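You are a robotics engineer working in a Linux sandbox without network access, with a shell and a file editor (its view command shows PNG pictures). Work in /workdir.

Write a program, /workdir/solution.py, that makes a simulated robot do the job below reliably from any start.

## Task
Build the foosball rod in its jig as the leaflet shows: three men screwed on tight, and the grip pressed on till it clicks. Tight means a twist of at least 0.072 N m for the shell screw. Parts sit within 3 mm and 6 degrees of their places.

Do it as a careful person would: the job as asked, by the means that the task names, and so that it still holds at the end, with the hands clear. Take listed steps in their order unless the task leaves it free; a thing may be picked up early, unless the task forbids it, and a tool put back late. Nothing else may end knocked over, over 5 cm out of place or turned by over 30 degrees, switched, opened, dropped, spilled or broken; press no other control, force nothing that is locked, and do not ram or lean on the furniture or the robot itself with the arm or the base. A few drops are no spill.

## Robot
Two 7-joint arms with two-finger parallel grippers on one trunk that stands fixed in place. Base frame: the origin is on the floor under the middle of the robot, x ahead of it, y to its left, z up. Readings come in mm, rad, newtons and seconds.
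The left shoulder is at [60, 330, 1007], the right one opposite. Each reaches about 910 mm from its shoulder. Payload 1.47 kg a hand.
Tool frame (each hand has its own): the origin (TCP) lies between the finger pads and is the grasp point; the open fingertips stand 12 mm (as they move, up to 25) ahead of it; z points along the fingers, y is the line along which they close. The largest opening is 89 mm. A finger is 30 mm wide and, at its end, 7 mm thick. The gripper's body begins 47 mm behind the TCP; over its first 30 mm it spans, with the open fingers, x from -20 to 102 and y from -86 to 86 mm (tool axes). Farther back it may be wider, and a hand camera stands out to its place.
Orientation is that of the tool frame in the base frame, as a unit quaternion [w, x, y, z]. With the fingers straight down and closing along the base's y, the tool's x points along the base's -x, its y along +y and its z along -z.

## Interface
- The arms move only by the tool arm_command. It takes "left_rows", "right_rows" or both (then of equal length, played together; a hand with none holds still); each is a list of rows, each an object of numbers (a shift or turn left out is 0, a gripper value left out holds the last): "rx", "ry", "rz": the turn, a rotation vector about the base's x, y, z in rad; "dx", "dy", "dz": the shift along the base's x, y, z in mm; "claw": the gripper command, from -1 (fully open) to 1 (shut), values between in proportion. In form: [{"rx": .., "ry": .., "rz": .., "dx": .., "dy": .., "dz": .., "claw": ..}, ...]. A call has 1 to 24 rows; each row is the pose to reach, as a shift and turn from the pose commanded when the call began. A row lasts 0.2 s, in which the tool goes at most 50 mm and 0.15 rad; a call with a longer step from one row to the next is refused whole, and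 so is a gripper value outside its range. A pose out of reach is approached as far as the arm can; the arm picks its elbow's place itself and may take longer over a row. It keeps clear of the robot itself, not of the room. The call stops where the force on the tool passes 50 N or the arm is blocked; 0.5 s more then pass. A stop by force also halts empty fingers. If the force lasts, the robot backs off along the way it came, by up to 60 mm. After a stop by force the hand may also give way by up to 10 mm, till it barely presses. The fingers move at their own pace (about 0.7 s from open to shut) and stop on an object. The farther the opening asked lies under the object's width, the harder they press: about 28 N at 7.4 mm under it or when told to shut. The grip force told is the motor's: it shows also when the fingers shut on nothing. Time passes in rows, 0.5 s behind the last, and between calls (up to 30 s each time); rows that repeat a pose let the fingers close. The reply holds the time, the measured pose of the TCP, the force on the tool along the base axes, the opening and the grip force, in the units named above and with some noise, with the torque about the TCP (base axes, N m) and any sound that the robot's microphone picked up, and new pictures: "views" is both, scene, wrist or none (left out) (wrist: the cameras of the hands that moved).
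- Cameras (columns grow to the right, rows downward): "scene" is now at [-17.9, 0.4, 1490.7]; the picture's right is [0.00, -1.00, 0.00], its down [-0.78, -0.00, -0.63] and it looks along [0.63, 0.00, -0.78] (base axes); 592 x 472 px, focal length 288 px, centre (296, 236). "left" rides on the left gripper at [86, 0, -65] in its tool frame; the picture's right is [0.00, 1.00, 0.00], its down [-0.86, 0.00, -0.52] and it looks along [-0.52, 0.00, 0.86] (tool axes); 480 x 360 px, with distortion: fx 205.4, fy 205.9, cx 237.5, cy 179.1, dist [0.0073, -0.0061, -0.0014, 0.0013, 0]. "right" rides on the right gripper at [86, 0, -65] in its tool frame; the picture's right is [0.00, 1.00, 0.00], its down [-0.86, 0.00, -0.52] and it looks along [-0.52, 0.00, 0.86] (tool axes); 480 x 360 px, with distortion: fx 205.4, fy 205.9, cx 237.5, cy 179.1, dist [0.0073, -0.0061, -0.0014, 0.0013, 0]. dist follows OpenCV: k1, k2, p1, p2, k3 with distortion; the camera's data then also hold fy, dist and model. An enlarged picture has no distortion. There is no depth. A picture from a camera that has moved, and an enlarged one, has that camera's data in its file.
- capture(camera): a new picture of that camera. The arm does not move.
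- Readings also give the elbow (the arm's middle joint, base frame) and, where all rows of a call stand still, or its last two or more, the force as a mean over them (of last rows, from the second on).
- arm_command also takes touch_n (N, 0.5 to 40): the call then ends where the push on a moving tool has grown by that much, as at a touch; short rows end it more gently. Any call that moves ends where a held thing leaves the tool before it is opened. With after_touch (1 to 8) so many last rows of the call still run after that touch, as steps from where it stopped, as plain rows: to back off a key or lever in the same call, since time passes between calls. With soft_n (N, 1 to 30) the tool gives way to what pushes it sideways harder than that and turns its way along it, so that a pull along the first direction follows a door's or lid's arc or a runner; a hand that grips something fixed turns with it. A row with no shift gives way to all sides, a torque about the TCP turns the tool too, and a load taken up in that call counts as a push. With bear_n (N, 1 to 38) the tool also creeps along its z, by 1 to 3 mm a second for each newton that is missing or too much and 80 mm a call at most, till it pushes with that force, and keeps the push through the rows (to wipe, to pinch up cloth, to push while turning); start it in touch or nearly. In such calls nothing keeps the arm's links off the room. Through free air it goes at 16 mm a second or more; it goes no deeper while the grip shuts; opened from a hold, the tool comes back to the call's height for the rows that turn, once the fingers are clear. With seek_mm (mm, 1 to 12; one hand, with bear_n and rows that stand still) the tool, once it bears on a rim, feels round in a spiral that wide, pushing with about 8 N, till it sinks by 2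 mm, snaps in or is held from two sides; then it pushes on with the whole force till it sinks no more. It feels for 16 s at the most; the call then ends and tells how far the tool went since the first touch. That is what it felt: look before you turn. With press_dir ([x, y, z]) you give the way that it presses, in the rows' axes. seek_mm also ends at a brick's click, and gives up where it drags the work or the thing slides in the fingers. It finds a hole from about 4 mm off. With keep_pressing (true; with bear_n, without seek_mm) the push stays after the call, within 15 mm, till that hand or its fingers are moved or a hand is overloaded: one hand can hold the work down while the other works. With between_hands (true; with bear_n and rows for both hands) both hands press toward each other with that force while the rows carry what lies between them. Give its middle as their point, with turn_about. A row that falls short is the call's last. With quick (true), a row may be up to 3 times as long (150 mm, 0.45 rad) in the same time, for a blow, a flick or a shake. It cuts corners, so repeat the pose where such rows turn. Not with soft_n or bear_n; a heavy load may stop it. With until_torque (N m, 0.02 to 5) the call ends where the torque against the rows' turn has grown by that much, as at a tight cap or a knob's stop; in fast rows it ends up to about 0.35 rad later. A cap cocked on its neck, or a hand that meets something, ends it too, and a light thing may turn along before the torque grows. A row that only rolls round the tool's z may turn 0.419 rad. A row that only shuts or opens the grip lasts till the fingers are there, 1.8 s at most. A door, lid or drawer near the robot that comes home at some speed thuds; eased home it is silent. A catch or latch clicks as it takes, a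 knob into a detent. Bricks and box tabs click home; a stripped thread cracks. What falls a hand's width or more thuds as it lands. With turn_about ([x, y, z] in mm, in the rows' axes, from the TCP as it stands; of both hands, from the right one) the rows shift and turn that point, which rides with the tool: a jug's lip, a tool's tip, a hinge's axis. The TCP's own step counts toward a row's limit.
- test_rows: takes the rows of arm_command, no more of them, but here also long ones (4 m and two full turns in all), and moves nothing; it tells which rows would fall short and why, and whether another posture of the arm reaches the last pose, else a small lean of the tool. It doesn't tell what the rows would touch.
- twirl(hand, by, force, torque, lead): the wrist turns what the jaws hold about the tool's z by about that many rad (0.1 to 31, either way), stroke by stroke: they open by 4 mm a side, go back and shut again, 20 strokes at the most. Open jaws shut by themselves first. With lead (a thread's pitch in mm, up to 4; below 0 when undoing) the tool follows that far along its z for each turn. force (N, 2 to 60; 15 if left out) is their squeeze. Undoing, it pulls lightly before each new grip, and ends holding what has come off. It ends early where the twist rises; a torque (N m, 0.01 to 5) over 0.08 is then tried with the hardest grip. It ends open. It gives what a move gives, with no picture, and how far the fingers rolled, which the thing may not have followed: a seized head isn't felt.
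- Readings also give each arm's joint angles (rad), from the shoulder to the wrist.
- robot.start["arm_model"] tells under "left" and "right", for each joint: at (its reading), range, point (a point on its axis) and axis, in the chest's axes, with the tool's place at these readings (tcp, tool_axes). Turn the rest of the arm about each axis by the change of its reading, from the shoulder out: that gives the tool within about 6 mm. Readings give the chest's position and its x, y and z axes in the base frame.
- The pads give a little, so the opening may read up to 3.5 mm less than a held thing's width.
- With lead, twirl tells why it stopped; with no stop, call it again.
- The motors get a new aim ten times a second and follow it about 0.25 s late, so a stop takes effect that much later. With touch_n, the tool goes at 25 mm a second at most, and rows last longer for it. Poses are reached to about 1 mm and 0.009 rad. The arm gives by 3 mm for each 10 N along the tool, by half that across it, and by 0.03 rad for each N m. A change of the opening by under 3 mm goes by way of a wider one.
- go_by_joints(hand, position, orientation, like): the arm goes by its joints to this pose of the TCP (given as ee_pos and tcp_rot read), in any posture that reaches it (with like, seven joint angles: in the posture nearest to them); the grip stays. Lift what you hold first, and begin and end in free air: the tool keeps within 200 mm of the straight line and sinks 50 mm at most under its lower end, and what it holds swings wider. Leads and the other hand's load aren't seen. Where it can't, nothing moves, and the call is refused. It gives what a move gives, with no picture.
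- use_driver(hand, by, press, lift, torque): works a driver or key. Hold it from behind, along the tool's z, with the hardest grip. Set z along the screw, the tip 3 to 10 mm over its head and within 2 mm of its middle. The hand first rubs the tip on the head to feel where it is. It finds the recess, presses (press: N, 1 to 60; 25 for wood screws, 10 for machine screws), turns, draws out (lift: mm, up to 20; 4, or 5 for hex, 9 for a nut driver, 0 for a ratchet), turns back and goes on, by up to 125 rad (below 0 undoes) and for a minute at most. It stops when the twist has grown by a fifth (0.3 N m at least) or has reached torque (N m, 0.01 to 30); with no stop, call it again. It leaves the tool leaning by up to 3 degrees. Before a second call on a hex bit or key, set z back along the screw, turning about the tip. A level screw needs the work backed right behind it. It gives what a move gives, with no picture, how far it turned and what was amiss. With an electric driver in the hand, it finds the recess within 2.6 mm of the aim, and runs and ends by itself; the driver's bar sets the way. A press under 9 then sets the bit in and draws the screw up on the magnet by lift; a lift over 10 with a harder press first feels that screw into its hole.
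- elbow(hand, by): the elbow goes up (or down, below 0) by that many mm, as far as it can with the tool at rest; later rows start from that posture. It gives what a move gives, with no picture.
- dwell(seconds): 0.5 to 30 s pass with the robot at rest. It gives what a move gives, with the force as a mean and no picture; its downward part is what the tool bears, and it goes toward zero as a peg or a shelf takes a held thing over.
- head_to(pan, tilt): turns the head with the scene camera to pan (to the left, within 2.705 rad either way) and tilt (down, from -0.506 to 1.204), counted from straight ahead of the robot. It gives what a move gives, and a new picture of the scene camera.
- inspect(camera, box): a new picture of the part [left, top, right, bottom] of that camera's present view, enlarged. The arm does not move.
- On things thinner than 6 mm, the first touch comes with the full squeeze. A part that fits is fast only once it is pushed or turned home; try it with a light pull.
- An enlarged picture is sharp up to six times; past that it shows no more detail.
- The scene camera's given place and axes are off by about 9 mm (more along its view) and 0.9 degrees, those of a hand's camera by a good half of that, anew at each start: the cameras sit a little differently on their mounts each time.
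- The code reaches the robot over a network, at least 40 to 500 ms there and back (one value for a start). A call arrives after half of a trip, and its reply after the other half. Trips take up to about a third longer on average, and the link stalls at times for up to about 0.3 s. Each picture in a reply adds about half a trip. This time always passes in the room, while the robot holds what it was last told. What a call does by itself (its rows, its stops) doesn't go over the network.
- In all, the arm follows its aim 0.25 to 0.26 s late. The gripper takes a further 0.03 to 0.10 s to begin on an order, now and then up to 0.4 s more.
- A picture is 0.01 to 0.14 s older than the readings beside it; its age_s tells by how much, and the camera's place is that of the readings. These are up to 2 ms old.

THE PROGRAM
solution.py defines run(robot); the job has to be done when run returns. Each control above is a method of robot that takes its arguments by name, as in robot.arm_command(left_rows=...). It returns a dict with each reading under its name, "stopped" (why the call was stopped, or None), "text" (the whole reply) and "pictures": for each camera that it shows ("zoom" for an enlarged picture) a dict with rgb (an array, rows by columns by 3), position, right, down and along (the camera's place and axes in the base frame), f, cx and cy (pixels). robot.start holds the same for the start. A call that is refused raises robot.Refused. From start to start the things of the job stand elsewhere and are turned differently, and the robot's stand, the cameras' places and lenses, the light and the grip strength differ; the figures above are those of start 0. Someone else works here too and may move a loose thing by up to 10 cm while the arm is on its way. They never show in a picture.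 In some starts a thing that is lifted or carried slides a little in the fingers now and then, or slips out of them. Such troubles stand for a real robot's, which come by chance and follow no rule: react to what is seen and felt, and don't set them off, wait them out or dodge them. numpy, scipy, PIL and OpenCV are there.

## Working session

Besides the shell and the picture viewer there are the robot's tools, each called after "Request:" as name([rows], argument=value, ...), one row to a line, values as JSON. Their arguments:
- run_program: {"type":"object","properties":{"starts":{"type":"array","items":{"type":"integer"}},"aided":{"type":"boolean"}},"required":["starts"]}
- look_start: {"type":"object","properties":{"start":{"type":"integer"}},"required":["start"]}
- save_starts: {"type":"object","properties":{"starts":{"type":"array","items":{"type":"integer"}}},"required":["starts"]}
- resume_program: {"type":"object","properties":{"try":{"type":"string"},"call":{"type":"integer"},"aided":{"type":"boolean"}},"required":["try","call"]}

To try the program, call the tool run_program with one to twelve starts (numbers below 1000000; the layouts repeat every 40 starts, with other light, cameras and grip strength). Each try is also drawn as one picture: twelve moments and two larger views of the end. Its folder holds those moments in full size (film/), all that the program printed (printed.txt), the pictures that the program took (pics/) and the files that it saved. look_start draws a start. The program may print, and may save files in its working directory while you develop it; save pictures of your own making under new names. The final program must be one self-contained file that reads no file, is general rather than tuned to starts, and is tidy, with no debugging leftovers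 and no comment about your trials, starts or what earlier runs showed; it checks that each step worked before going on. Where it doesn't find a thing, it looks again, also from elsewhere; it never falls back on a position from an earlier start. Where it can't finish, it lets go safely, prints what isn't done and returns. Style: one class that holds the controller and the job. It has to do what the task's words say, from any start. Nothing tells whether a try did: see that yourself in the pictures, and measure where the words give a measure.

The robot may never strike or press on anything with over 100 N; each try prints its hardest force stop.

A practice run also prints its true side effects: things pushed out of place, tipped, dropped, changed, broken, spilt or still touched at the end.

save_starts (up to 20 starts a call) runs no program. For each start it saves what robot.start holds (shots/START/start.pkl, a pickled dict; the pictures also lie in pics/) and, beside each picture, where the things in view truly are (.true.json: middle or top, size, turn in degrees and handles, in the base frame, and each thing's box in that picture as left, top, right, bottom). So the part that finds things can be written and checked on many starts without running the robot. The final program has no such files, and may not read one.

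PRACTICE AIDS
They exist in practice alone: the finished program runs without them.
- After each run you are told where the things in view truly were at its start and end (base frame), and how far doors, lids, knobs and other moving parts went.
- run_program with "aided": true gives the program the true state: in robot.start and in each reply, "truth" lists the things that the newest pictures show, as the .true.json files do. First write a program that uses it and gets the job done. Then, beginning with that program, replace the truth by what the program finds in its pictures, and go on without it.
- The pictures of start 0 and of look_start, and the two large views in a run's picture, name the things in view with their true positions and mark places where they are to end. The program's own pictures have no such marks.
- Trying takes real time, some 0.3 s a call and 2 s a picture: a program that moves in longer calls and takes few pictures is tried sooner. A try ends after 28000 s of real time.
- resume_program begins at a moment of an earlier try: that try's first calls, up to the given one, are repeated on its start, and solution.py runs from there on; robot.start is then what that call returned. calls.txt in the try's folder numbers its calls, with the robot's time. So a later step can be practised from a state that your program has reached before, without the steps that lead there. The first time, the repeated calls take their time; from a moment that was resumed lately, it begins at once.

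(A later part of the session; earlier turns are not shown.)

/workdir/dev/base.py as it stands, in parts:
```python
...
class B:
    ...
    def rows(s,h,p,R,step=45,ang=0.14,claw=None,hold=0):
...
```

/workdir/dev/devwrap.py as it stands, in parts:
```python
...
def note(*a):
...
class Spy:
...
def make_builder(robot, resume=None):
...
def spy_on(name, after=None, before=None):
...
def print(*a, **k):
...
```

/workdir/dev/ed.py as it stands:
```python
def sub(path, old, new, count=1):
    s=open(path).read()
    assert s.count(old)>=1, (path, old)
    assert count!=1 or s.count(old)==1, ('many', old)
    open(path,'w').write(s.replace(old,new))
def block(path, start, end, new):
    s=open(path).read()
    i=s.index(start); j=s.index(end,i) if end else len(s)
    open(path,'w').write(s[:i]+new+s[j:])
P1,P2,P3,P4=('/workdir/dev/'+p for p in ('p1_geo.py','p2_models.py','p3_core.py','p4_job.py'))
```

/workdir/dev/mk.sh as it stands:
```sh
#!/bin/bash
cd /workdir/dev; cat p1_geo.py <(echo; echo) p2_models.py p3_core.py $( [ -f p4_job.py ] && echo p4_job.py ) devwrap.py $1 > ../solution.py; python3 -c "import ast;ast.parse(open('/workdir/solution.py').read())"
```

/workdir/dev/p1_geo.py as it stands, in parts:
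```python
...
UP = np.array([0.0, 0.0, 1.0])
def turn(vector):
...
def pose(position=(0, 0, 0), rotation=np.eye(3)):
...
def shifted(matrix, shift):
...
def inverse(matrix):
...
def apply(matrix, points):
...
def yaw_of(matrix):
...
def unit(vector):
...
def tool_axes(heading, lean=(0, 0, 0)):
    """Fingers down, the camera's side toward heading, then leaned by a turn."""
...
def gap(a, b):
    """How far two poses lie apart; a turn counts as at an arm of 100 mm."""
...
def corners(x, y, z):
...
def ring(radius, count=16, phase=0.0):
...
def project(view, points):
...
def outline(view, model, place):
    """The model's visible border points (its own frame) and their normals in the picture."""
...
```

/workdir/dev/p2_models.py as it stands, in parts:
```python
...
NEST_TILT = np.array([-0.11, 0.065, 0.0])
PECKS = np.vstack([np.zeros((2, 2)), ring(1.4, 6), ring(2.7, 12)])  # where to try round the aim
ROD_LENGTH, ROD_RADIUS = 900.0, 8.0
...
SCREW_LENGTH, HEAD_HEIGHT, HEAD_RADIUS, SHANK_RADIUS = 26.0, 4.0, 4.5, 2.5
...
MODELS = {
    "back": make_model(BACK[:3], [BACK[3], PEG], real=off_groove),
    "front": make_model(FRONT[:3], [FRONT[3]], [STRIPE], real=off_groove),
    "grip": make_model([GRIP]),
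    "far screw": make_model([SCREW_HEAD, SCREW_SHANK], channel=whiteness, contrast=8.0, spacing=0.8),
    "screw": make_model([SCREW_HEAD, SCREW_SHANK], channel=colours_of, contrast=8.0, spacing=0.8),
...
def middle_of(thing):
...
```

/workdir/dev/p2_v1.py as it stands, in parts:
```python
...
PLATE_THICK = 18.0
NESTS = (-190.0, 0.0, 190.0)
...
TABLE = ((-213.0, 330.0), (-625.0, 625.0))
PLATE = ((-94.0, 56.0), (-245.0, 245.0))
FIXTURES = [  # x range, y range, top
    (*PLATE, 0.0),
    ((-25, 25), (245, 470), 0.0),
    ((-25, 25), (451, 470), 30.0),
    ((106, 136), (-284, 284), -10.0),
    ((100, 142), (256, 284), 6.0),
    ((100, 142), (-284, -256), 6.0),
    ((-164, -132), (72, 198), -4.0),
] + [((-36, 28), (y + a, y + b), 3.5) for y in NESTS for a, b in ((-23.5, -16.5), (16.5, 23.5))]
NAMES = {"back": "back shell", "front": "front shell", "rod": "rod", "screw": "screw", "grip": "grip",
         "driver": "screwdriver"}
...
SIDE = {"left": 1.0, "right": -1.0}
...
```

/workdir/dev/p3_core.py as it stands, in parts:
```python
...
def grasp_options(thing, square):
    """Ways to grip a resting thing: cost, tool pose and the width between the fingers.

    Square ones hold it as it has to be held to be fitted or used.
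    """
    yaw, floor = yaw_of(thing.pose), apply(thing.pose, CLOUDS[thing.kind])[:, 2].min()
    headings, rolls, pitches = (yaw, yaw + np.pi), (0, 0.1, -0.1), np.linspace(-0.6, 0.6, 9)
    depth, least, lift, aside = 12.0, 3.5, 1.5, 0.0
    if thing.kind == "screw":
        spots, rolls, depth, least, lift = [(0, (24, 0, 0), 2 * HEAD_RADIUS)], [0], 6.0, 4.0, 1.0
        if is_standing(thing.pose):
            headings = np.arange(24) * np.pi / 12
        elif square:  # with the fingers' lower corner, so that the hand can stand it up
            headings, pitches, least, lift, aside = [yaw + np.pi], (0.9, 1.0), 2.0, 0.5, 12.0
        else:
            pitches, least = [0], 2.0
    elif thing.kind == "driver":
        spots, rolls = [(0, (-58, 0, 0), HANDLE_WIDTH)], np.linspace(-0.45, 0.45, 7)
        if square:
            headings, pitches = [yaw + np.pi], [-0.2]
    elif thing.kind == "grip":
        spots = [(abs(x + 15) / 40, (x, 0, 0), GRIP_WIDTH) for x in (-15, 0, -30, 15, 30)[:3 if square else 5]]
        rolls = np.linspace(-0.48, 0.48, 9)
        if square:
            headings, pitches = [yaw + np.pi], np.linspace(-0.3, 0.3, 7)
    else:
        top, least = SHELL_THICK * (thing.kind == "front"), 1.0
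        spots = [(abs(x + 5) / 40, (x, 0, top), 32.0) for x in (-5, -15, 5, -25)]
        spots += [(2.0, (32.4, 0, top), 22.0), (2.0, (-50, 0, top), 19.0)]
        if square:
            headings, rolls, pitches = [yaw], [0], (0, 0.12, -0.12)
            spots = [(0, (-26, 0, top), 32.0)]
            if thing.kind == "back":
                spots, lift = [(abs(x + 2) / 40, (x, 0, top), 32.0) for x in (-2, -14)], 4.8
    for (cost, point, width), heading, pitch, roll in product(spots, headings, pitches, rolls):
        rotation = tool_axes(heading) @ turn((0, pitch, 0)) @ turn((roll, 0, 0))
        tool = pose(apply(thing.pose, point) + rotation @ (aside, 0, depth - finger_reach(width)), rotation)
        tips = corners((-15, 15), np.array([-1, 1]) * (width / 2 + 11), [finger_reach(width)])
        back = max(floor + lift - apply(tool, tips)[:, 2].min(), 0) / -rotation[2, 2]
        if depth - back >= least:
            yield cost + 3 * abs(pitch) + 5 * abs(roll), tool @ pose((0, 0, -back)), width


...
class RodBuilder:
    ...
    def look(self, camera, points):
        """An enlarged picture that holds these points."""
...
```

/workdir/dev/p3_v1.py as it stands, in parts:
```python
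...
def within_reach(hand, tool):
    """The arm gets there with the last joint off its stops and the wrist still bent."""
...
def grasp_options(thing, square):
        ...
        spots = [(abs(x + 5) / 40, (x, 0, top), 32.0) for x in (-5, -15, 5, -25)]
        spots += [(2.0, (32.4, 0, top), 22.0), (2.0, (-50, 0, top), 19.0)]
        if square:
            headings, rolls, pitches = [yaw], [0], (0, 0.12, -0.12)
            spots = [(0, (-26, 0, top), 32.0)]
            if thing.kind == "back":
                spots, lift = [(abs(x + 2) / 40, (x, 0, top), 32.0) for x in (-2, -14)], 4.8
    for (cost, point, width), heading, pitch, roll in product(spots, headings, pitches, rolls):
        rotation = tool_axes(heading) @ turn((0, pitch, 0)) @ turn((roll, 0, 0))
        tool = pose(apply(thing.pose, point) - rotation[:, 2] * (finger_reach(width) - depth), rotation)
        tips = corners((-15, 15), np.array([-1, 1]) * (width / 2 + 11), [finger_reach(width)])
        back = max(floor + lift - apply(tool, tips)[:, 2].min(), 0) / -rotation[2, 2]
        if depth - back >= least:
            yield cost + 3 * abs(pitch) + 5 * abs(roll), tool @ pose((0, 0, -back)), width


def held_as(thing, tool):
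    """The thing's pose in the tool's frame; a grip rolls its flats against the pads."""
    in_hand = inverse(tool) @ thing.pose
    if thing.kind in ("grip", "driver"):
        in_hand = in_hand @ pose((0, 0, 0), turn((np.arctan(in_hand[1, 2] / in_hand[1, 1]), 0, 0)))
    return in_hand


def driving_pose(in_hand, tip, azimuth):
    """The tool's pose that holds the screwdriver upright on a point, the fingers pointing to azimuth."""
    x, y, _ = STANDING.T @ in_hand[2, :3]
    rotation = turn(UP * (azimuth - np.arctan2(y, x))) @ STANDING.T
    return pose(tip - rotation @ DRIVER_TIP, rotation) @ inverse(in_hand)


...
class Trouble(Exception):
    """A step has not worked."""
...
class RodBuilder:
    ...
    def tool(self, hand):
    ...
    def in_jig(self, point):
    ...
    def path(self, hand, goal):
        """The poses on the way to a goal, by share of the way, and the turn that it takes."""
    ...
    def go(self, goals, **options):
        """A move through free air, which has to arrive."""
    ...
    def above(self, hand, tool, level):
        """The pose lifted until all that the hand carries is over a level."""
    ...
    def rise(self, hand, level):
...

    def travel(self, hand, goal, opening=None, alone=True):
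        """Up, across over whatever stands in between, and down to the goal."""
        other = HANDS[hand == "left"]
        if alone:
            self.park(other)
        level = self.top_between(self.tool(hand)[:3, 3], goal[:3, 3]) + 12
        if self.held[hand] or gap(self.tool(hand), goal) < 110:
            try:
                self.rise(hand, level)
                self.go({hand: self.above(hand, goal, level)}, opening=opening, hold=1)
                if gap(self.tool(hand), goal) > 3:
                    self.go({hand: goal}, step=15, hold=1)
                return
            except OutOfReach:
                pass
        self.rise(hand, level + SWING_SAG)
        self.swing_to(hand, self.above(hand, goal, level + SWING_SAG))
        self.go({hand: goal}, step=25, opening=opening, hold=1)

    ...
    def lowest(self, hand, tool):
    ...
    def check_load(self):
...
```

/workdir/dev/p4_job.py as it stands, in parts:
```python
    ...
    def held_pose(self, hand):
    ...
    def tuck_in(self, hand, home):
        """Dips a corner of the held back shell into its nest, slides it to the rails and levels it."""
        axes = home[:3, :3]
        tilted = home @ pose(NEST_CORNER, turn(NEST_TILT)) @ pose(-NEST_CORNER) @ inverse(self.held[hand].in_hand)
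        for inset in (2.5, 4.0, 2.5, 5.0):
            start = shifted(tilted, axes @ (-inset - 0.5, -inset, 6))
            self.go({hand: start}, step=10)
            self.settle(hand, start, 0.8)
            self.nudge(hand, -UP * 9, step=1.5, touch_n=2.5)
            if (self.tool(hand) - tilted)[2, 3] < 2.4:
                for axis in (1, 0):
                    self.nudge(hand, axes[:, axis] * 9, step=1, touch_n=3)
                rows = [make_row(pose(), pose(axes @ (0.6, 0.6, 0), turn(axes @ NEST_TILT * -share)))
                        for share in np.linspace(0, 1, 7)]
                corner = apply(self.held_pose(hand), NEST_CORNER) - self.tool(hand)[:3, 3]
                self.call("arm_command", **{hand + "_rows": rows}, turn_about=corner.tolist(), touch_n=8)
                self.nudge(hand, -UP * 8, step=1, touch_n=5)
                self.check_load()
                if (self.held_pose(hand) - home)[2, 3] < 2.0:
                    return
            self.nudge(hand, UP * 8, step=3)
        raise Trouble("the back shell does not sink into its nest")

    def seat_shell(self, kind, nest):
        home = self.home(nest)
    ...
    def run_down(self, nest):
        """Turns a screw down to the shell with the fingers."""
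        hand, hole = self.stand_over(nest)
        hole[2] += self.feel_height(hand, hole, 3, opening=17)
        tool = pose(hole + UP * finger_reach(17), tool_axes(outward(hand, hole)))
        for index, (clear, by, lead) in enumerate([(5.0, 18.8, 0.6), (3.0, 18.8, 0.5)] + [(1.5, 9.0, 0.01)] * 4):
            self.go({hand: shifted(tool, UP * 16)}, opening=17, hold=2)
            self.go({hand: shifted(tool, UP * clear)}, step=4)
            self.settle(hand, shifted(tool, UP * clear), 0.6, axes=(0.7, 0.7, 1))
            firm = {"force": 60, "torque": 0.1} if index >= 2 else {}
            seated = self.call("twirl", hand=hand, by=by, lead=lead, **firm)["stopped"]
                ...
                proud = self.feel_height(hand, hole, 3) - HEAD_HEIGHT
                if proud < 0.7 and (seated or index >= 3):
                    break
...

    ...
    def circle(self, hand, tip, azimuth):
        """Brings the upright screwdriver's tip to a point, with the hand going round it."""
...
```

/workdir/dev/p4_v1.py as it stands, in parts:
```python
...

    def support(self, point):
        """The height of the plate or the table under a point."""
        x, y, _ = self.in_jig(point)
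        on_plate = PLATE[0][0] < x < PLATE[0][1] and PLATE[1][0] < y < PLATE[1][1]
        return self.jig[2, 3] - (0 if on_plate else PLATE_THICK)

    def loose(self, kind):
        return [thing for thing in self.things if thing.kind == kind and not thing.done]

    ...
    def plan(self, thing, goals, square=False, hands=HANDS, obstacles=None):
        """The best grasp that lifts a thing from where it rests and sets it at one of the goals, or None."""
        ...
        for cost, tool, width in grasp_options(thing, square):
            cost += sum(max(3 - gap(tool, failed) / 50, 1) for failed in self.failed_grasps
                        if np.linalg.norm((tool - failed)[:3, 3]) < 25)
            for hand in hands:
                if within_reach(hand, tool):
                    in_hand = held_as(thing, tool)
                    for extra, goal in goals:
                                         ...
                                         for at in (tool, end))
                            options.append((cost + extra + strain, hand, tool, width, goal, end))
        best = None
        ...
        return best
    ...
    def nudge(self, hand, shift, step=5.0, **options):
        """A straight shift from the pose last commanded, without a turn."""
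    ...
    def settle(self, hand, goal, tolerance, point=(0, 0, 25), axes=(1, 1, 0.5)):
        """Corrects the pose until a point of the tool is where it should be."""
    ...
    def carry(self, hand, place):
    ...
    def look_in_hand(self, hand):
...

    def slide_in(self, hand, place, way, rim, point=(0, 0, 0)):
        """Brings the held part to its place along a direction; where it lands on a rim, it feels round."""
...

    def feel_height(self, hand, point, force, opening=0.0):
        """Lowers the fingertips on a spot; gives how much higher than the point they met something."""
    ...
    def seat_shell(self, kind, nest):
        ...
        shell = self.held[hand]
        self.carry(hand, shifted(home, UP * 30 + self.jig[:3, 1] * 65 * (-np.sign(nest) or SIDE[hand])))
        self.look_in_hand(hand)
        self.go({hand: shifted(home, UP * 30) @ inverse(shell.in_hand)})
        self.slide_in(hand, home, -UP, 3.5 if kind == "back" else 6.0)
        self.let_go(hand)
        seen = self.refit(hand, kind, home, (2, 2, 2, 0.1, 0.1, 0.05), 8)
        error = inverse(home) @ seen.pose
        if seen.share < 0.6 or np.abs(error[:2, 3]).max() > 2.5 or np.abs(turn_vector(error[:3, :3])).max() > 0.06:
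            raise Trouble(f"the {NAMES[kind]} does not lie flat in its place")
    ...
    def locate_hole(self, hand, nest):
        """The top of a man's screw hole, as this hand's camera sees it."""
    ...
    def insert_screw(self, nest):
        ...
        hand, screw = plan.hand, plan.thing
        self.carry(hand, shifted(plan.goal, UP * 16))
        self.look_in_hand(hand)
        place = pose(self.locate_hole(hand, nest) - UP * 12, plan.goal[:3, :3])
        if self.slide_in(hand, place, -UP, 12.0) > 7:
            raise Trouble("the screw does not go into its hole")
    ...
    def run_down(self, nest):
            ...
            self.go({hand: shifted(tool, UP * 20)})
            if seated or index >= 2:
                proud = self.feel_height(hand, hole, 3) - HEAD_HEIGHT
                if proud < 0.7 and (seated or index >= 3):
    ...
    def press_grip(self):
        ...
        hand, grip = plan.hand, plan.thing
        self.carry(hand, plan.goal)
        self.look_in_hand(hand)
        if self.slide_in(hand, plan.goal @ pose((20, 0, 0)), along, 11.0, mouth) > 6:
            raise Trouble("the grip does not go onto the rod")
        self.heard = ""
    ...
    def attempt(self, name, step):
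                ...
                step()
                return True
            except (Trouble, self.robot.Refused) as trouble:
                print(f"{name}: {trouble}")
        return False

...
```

View /workdir/dev/m.png

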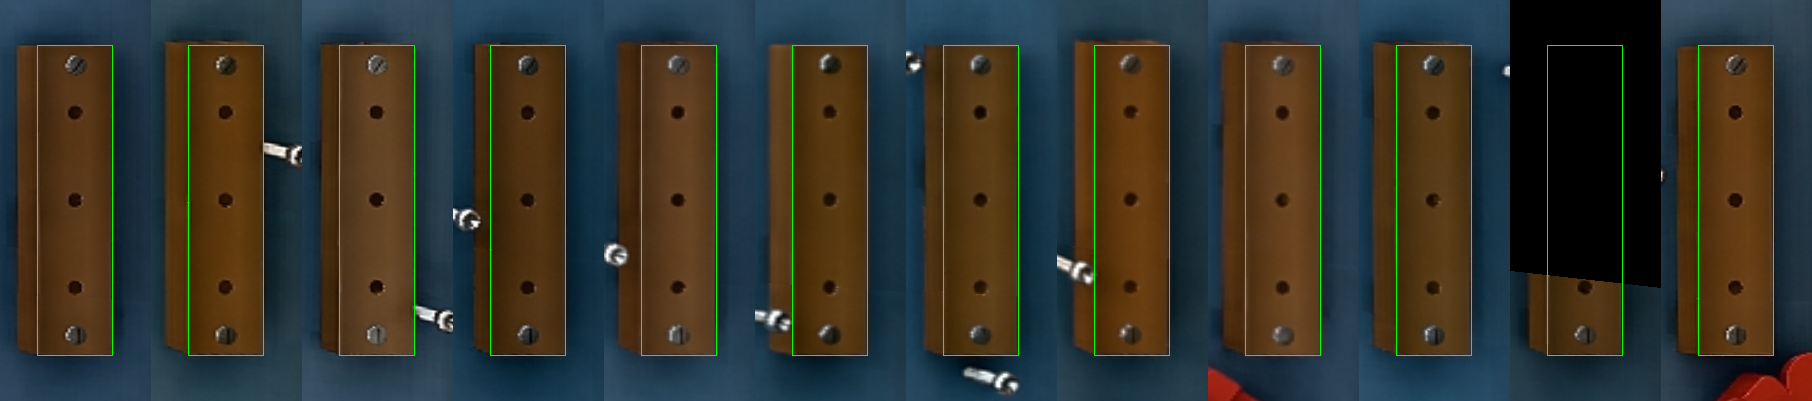

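```bash
cd /workdir/dev; mkdir -p bak; cp p[1-4]_*.py bak/; mv p2_v1.py p3_old.py p3_v1.py p4_old.py p4_v1.py bak/ 2>/dev/null; cat > e1.py <<'E'
from ed import *
block(P2,'PLATE = (','NAMES =','''FIXTURES = [  # x range, y range, top
    ((-94, 61), (-250, 250), 0.0),  # the plate
    ((-25, 25), (250, 470), 0.0),  # its arm
    ((-25, 25), (451, 470), 30.0),  # the stop
    ((111, 131), (-282, 282), -14.5),  # the rod's rest
    ((102, 140), (258, 282), 6.0),
    ((102, 140), (-282, -258), 6.0),
    ((-164, -134), (78, 202), -5.0),  # the screw holder
] + [((-36, 28), (y + a, y + b), 3.5) for y in NESTS for a, b in ((-23.5, -16.5), (16.5, 23.5))]
''')
sub(P2,'PECKS = np.vstack([np.zeros((2, 2)), ring(1.4, 6), ring(2.7, 12)])  # where to try round the aim',
 'PECKS = [np.vstack([(0, 0), ring(*circle)]) for circle in ((0, 1), (1.3, 5), (1.3, 5, np.pi), (2.6, 10))]  # round the aim')
block(P4,'    def support(','    def loose(','''    def support(self, point):
        """The height of the plate or the table under a point."""
        x, y, _ = self.in_jig(point)
        on_plate = any(a < x < b and c < y < d for (a, b), (c, d), _ in FIXTURES[:2])
        return self.jig[2, 3] - (0 if on_plate else PLATE_THICK)

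''')
# travel
sub(P3,'''                self.rise(hand, level)
                self.go({hand: self.above(hand, goal, level)}, opening=opening, hold=1)
''','''                self.rise(hand, level + self.dip(hand, goal))
                self.go({hand: self.above(hand, goal, level + self.dip(hand, goal))}, opening=opening, hold=1)
''')
sub(P3,'''    def travel(self''','''    def dip(self, hand, goal):
        """How much lower the hand's load hangs on the way to a goal than at both ends."""
        at, _ = self.path(hand, goal)
        hangs = np.array([at(share)[2, 3] - self.lowest(hand, at(share)) for share in np.linspace(0, 1, 9)])
        return np.max(hangs - np.linspace(hangs[0], hangs[-1], 9))

    def travel(self''')
sub(P3,"rotation = tool_axes(heading) @ turn((0, pitch, 0)) @ turn((roll, 0, 0))","rotation = tool_axes(heading) @ turn((roll, 0, 0)) @ turn((0, pitch, 0))")
block(P3,'def held_as(','def driving_pose','''def held_as(thing, tool):
    """The thing's pose in the tool's frame; the pads roll a round or eight-sided one flat against them."""
    in_hand = inverse(tool) @ thing.pose
    if thing.kind in ("grip", "driver"):
        x = unit(in_hand[:3, 0] * (1, 0, 1))
        y = np.array([0, np.sign(in_hand[1, 1]), 0])
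        in_hand[:3, :3] = np.c_[x, y, np.cross(x, y)]
    return in_hand


''')
# pecks
block(P4,'    def slide_in(','    def feel_height','''    def slide_in(self, hand, place, way, rim, pecks, point=(0, 0, 0)):
        """Brings the held part to its place along a direction; where it lands on a rim, it tries beside."""
        thing = self.held[hand]
        goal = place @ inverse(thing.in_hand)

        def push(length, force):
            self.nudge(hand, way * length, step=1.5, touch_n=force)
            self.check_load()
            return way @ (goal - self.tool(hand))[:3, 3]

        self.go({hand: shifted(goal, -way * (rim + 3))}, step=10)
        for offset in pecks @ np.linalg.svd(way[None])[2][1:]:
            self.settle(hand, shifted(goal, offset - way * (rim + 2.5)), 0.4,
                        apply(thing.in_hand, point), 1 - 0.6 * np.abs(way))
            short = push(rim + 5, 3)
            if 0.4 * rim < short < rim - 1:
                short = push(short + 2, 6)
            if short < rim / 2:
                return True
            self.nudge(hand, -way * (rim + 3 - short))
        self.nudge(hand, -way * 10)
        return False

''')
sub(P4,'''        for inset in (2.5, 4.0, 2.5, 5.0):''','''        for inset in (2.5, 4.0):''')
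sub(P4,'''                    return
            self.nudge(hand, UP * 8, step=3)
        raise Trouble("the back shell does not sink into its nest")
''','''                    return True
            self.nudge(hand, UP * 8, step=3)
        return False
''')
sub(P4,'''        self.carry(hand, shifted(home, UP * 30 + self.jig[:3, 1] * 65 * (-np.sign(nest) or SIDE[hand])))
        self.look_in_hand(hand)
        self.go({hand: shifted(home, UP * 30) @ inverse(shell.in_hand)})
        if kind == "back":
            self.tuck_in(hand, home)
        else:
            self.slide_in(hand, home, -UP, 6.0)
''','''        for pecks in PECKS:
            self.carry(hand, shifted(home, UP * 30 + self.jig[:3, 1] * 65 * (-np.sign(nest) or SIDE[hand])))
            self.look_in_hand(hand)
            self.go({hand: shifted(home, UP * 30) @ inverse(shell.in_hand)})
            if self.tuck_in(hand, home) if kind == "back" else self.slide_in(hand, home, -UP, 6.0, pecks):
                break
        else:
            raise Trouble(f"the {NAMES[kind]} does not sink into its place")
''')
sub(P4,'''        self.carry(hand, shifted(plan.goal, UP * 16))
        self.look_in_hand(hand)
        self.slide_in(hand, pose(self.locate_hole(hand, nest) - UP * 12, plan.goal[:3, :3]), -UP, 12.0)
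''','''        for pecks in PECKS:
            self.carry(hand, shifted(plan.goal, UP * 16))
            self.look_in_hand(hand)
            if self.slide_in(hand, pose(self.locate_hole(hand, nest) - UP * 12, plan.goal[:3, :3]), -UP, 12.0, pecks):
                break
        else:
            raise Trouble("the screw does not go into its hole")
''')
sub(P4,'''        self.carry(hand, plan.goal)
        self.look_in_hand(hand)
        self.slide_in(hand, plan.goal @ pose((20, 0, 0)), along, 11.0, mouth)
''','''        for pecks in PECKS:
            self.carry(hand, plan.goal)
            self.look_in_hand(hand)
            if self.slide_in(hand, plan.goal @ pose((20, 0, 0)), along, 11.0, pecks, mouth):
                break
        else:
            raise Trouble("the grip does not go on the rod")
''')
sub(P4,'''            if seated or index >= 2:
                proud''','''            if firm:
                proud''')
sub(P4,'''            cost += sum(max(3 - gap(tool, failed) / 50, 1) for failed in self.failed_grasps
                        if np.linalg.norm((tool - failed)[:3, 3]) < 25)
            for hand in hands:
                if within_reach(hand, tool):
''','''            failures = sum(max(3 - gap(tool, failed) / 50, 1) for failed in self.failed_grasps
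                           if np.linalg.norm((tool - failed)[:3, 3]) < 25)
            for hand in hands:
                if failures < 5 and within_reach(hand, tool):
''')
sub(P4,"options.append((cost + extra + strain, hand","options.append((cost + failures + extra + strain, hand")
E
python3 e1.py; grep -n "PLATE\b" p[1-4]*.py; python3 tw.py 035 | head -60
```

```text
035_start10
   448 middle (0.5)ttS(3.1) Pr [4 7 7 15 ]
   568 left (0.4)ttS(3.1) Pr Pl [-1 4 4 5 9 13 18 ]4 
   702 right (0.4)ttt(3.1)S(3.2) Pr [-1 0 12 14 ]
035_start11
035_start12
   275 middle (0.1)ttS(3.2) Pr [4 5 -3 5 12 13 14 ]2 
   391 left (0.5)ttS(2.8) Pl [2 -1 2 4 15 ]
   499 right (0.3)ttS(3.0) Pr [-4 -4 1 1 4 5 9 12 ] [1 4 15 ]
035_start13
   295 middle (0.3)ttS(3.2) Pl !! Pl [7 13 ]
   422 left (0.3)ttt(3.1)S(3.0) Pl [2 -1 0 0 11 14 ]
   538 right (0.4)ttS(3.1) Pr [3 -2 2 5 9 11 13 ]
035_start14
   315 middle (0.2)ttt(3.1)S(3.0) Pl [-5 -2 14 ]
   426 left (0.3)tS(4.3) Pl !! Pl [1 1 -1 -4 0 0 2 ] [-4 3 2 -2 0 -4 -1 ] [-4 -2 1 1 1 0 -3 ] [-3 -4 1 0 3 1 -1 ] !! Pl [-1 2 -2 4 1 -3 1 ]1  [-1 -4 -2 -3 1 0 0 ]-2  [1 -1 4 9 8 16 ]-2 0 
   710 right (0.3)ttS(3.1) Pr [-1 -1 3 0 3 5 9 ] [-1 13 ]
035_start15
035_start16
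   311 middle (0.3)S(7.6)tt(4.0)t(2.9) Pr [2 3 0 5 13 17 ]
   426 left (0.4)ttS(3.0) Pr Pl [-2 0 1 1 2 5 9 15 ]
   561 right (0.5)tS(3.6) Pr [-2 -3 5 -2 -2 1 0 -2 ] [1 -1 1 0 5 -1 1 -3 ] [-1 -2 2 -2 2 5 -1 3 ] [-3 2 2 2 4 3 4 6 ] !! Pr [-4 1 5 15 ]
035_start17
   319 middle (0.9)ttt(3.3)S(3.4) Pl [1 -2 0 2 -4 -1 5 -1 ] [-3 2 -3 0 0 3 3 -1 ] [0 0 3 1 3 4 5 11 ]-2 -3  [-3 4 13 20 ]
   507 left (0.9)ttt(4.6)t(3.5) Pl [-1 -1 -1 -2 -1 3 -1 0 ] [-2 -1 5 4 1 -2 2 4 ] [-4 2 2 4 4 5 9 15 ]-1 
   681 right (0.8)ttS(3.2) Pr [4 -5 4 15 ]
035_start18
   337 middle (0.7)ttt(3.1)S(3.1) Pr Pl [13 ]
   461 left (0.7)tS(3.7) Pl [-2 1 2 -2 4 1 2 ] [-3 -3 -2 0 2 -2 -2 ] [2 1 2 -2 2 -3 -3 ] [1 2 1 0 3 4 5 ]0  !! Pl [5 6 11 18 ]
   681 right (0.7)ttS(3.0) Pr [3 -4 3 15 ]
035_start19
   328 middle (0.6)ttt(4.4)t(3.1) Pl [-3 -2 5 4 8 10 ] [12 15 ]
   470 left (1.0)ttS(2.9) Pl [5 8 16 ]
   573 right (0.5)ttt(3.4)S(3.2) Pr [-2 0 0 -4 0 12 15 ]
035_start20
   283 middle (1.2)tS(5.4)t(3.8)t(3.0) Pl [-2 5 7 8 14 ]-4 -1 
   409 left (0.7)ttS(3.2) Pl !! Pl [-1 5 7 7 18 ]
035_start21
   309 middle (0.2)ttS(3.2) Pr [10 15 ]
   416 left (0.3)ttt(2.9)S(3.2) Pr Pl [-3 4 -5 2 14 ]
   549 right (0.1)ttt(3.4)S(3.4) Pr [12 14 ]
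```

```bash
cd /workdir/dev; cat > e2.py <<'E'
from ed import *
sub(P4,'''[(1.5, 9.0, 0.01)] * 4):''','''[(1.5, 9.0, 0.01)] * 5):''')
sub(P4,'''                if proud < 0.7 and (seated or index >= 3):''','''                if proud < 0.7 and seated:''')
block(P3,'def held_as(','def driving_pose','''def held_as(thing, tool):
    """The thing's pose in the tool's frame, once the pads have turned its sides square to them."""
    in_hand = inverse(tool) @ thing.pose
    if abs(in_hand[1, 0]) < 0.9:
        x, y = unit(in_hand[:3, 0] * (1, 0, 1)), (0, np.copysign(1, in_hand[1, 1]), 0)
        in_hand[:3, :3] = np.c_[x, y, np.cross(x, y)]
    return in_hand


''')
sub(P3,'''        else:
            pitches, least = [0], 2.0
''','''        else:
            pitches, least, lift, asides = (0, 0.4, -0.4), 1.0, 0.7, (0, 12, -12)
            spots.append((1.0, (SCREW_LENGTH / 2, 0, 0), SCREW_LENGTH))
''')
sub(P3,"depth, least, lift, aside = 12.0, 3.5, 1.5, 0.0","depth, least, lift, asides = 12.0, 3.5, 1.5, [0]")
sub(P3,"headings, pitches, least, lift, aside = [yaw + np.pi], (0.9, 1.0), 2.0, 0.5, 12.0","headings, pitches, least, lift, asides = [yaw + np.pi], (0.9, 1.0), 2.0, 0.5, [12]")
sub(P3,'''    for (cost, point, width), heading, pitch, roll in product(spots, headings, pitches, rolls):
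        rotation = tool_axes(heading) @''','''    for (cost, point, width), heading, pitch, roll, aside in product(spots, headings, pitches, rolls, asides):
        rotation = tool_axes(heading + (width == SCREW_LENGTH) * np.pi / 2) @''')
sub(P3,"yield cost + 3 * abs(pitch) + 5 * abs(roll),","yield cost + 3 * abs(pitch) + 5 * abs(roll) + abs(aside) / 12,")
E
python3 e2.py
cat > slips.py <<'E'

# ---- slip harness
TRUE = {'back': 'back shell', 'front': 'front shell', 'screw': 'shell screw', 'grip': 'rod grip', 'driver': 'screwdriver'}
class Slippy(Spy):
    due = None; dropped = None; truth = {}
    def __getattr__(s, name):
        g = Spy.__getattr__(s, name)
        def h(**k):
            if s.due and name == 'arm_command' and s.due[0] + '_rows' in k and s.b.held[s.due[0]]:
                hand, left = s.due; rows = k[hand + '_rows']; thing = s.b.held[hand]
                if left < len(rows) and len(rows) < 20 and len(k) == 1:
                    i = max(int(left), 0); rows += [dict(rows[-1]) for _ in range(max(i + 4 - len(rows), 0))]
                    for j, r in enumerate(rows):
                        if j >= i: r['claw'] = 1 - 2 * (thing.gripped_width + 5) / 89 if j < i + 2 else 1.0
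                    s.due = None
                    s.dropped = (thing.kind, s.b.held_pose(hand)[:3, 3] + [rows[i].get(a, 0) for a in ('dx', 'dy', 'dz')])
                    note('DROP', thing.kind, 'from', s.b.in_jig(s.dropped[1]).round())
                    g(**k); k = {hand + '_rows': [{'claw': 1.0}]}
                else: s.due = (hand, left - len(rows) - 3)
            o = g(**k)
            if name == 'inspect' and 'truth' in o: s.seen += o['truth']
            return o
        return h
def with_slips(b, chance, most, seed=0):
    s = b.robot = Slippy(b.robot.r, b.robot.n); s.b = b; s.seen = []; s.count = 0
    s.rng = np.random.default_rng(int(abs(b.readings['left_ee_pos'][0]) * 10 + abs(b.cameras['scene']['position'][0]) * 100) + seed)
    def after_pick(b, o, plan):
        s.due = None
        if s.count < most and s.rng.random() < chance.get(plan.thing.kind, 0):
            s.due = (plan.hand, s.rng.uniform(0, 18)); s.count += 1
    def after_survey(b, o):
        if s.dropped:
            kind, at = s.dropped; s.dropped = None
            tr = [t for t in s.seen if TRUE[kind] in t['name']]
            t = min(tr, key=lambda t: np.linalg.norm((t['centre'] - at)[:2]), default=None)
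            c = np.array(t['centre']) if t else at
            mine = min(b.loose(kind), key=lambda m: np.linalg.norm(middle_of(m) - c), default=None)
            note('LANDED', kind, t and (b.in_jig(c).round(), t['yaw'], t['tilt']), 'mine', mine and (b.in_jig(middle_of(mine)).round(), round(np.degrees(yaw_of(mine.pose))), round(mine.share, 2)))
            v = b.look('scene', c + corners(*[(-40, 40)] * 3)); im = v.rgb.copy()
            if mine:
                for p in project(v, apply(mine.pose, outline(v, MODELS[kind], mine.pose)[0])): cv2.circle(im, tuple(np.round(p).astype(int)), 0, (0, 255, 0), -1)
            q = np.clip(np.round(project(v, c)).astype(int) - (130, 110), 0, (592 - 260, 472 - 220))
            cv2.imwrite(f'drop_{s.n:04d}.png', im[q[1]:q[1] + 220, q[0]:q[0] + 260, ::-1])
            pickle.dump((VIEWS, s.seen, b.jig, [t for t in b.things if t.done]), open(f'drop_{s.n:04d}.pkl', 'wb'))
    def before_attempt(b, *a): s.count = 0
    def keep(b, o): VIEWS[:] = o
    spy_on('table_views', keep)
    spy_on('pick', after_pick); spy_on('survey', after_survey, lambda b: s.seen.clear()); spy_on('attempt', before=before_attempt)
VIEWS = []
def run_steps(b, keep):
    steps = [s for s in b.steps() if keep(s[0])]
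    b.steps = lambda: steps
    try: b.run()
    except Exception: print(traceback.format_exc())
E
cat slips.py > x16.py; cat >> x16.py <<'E'
ATTEMPTS = 4
def run(robot):
    b = make_builder(robot)
    with_slips(b, {'back': 0.7, 'front': 0.7, 'screw': 0.7}, 1)
    run_steps(b, lambda n: not any(w in n for w in ('running', 'tighten', 'grip')))
E
./mk.sh x16.py
```

```text
(no output)
```

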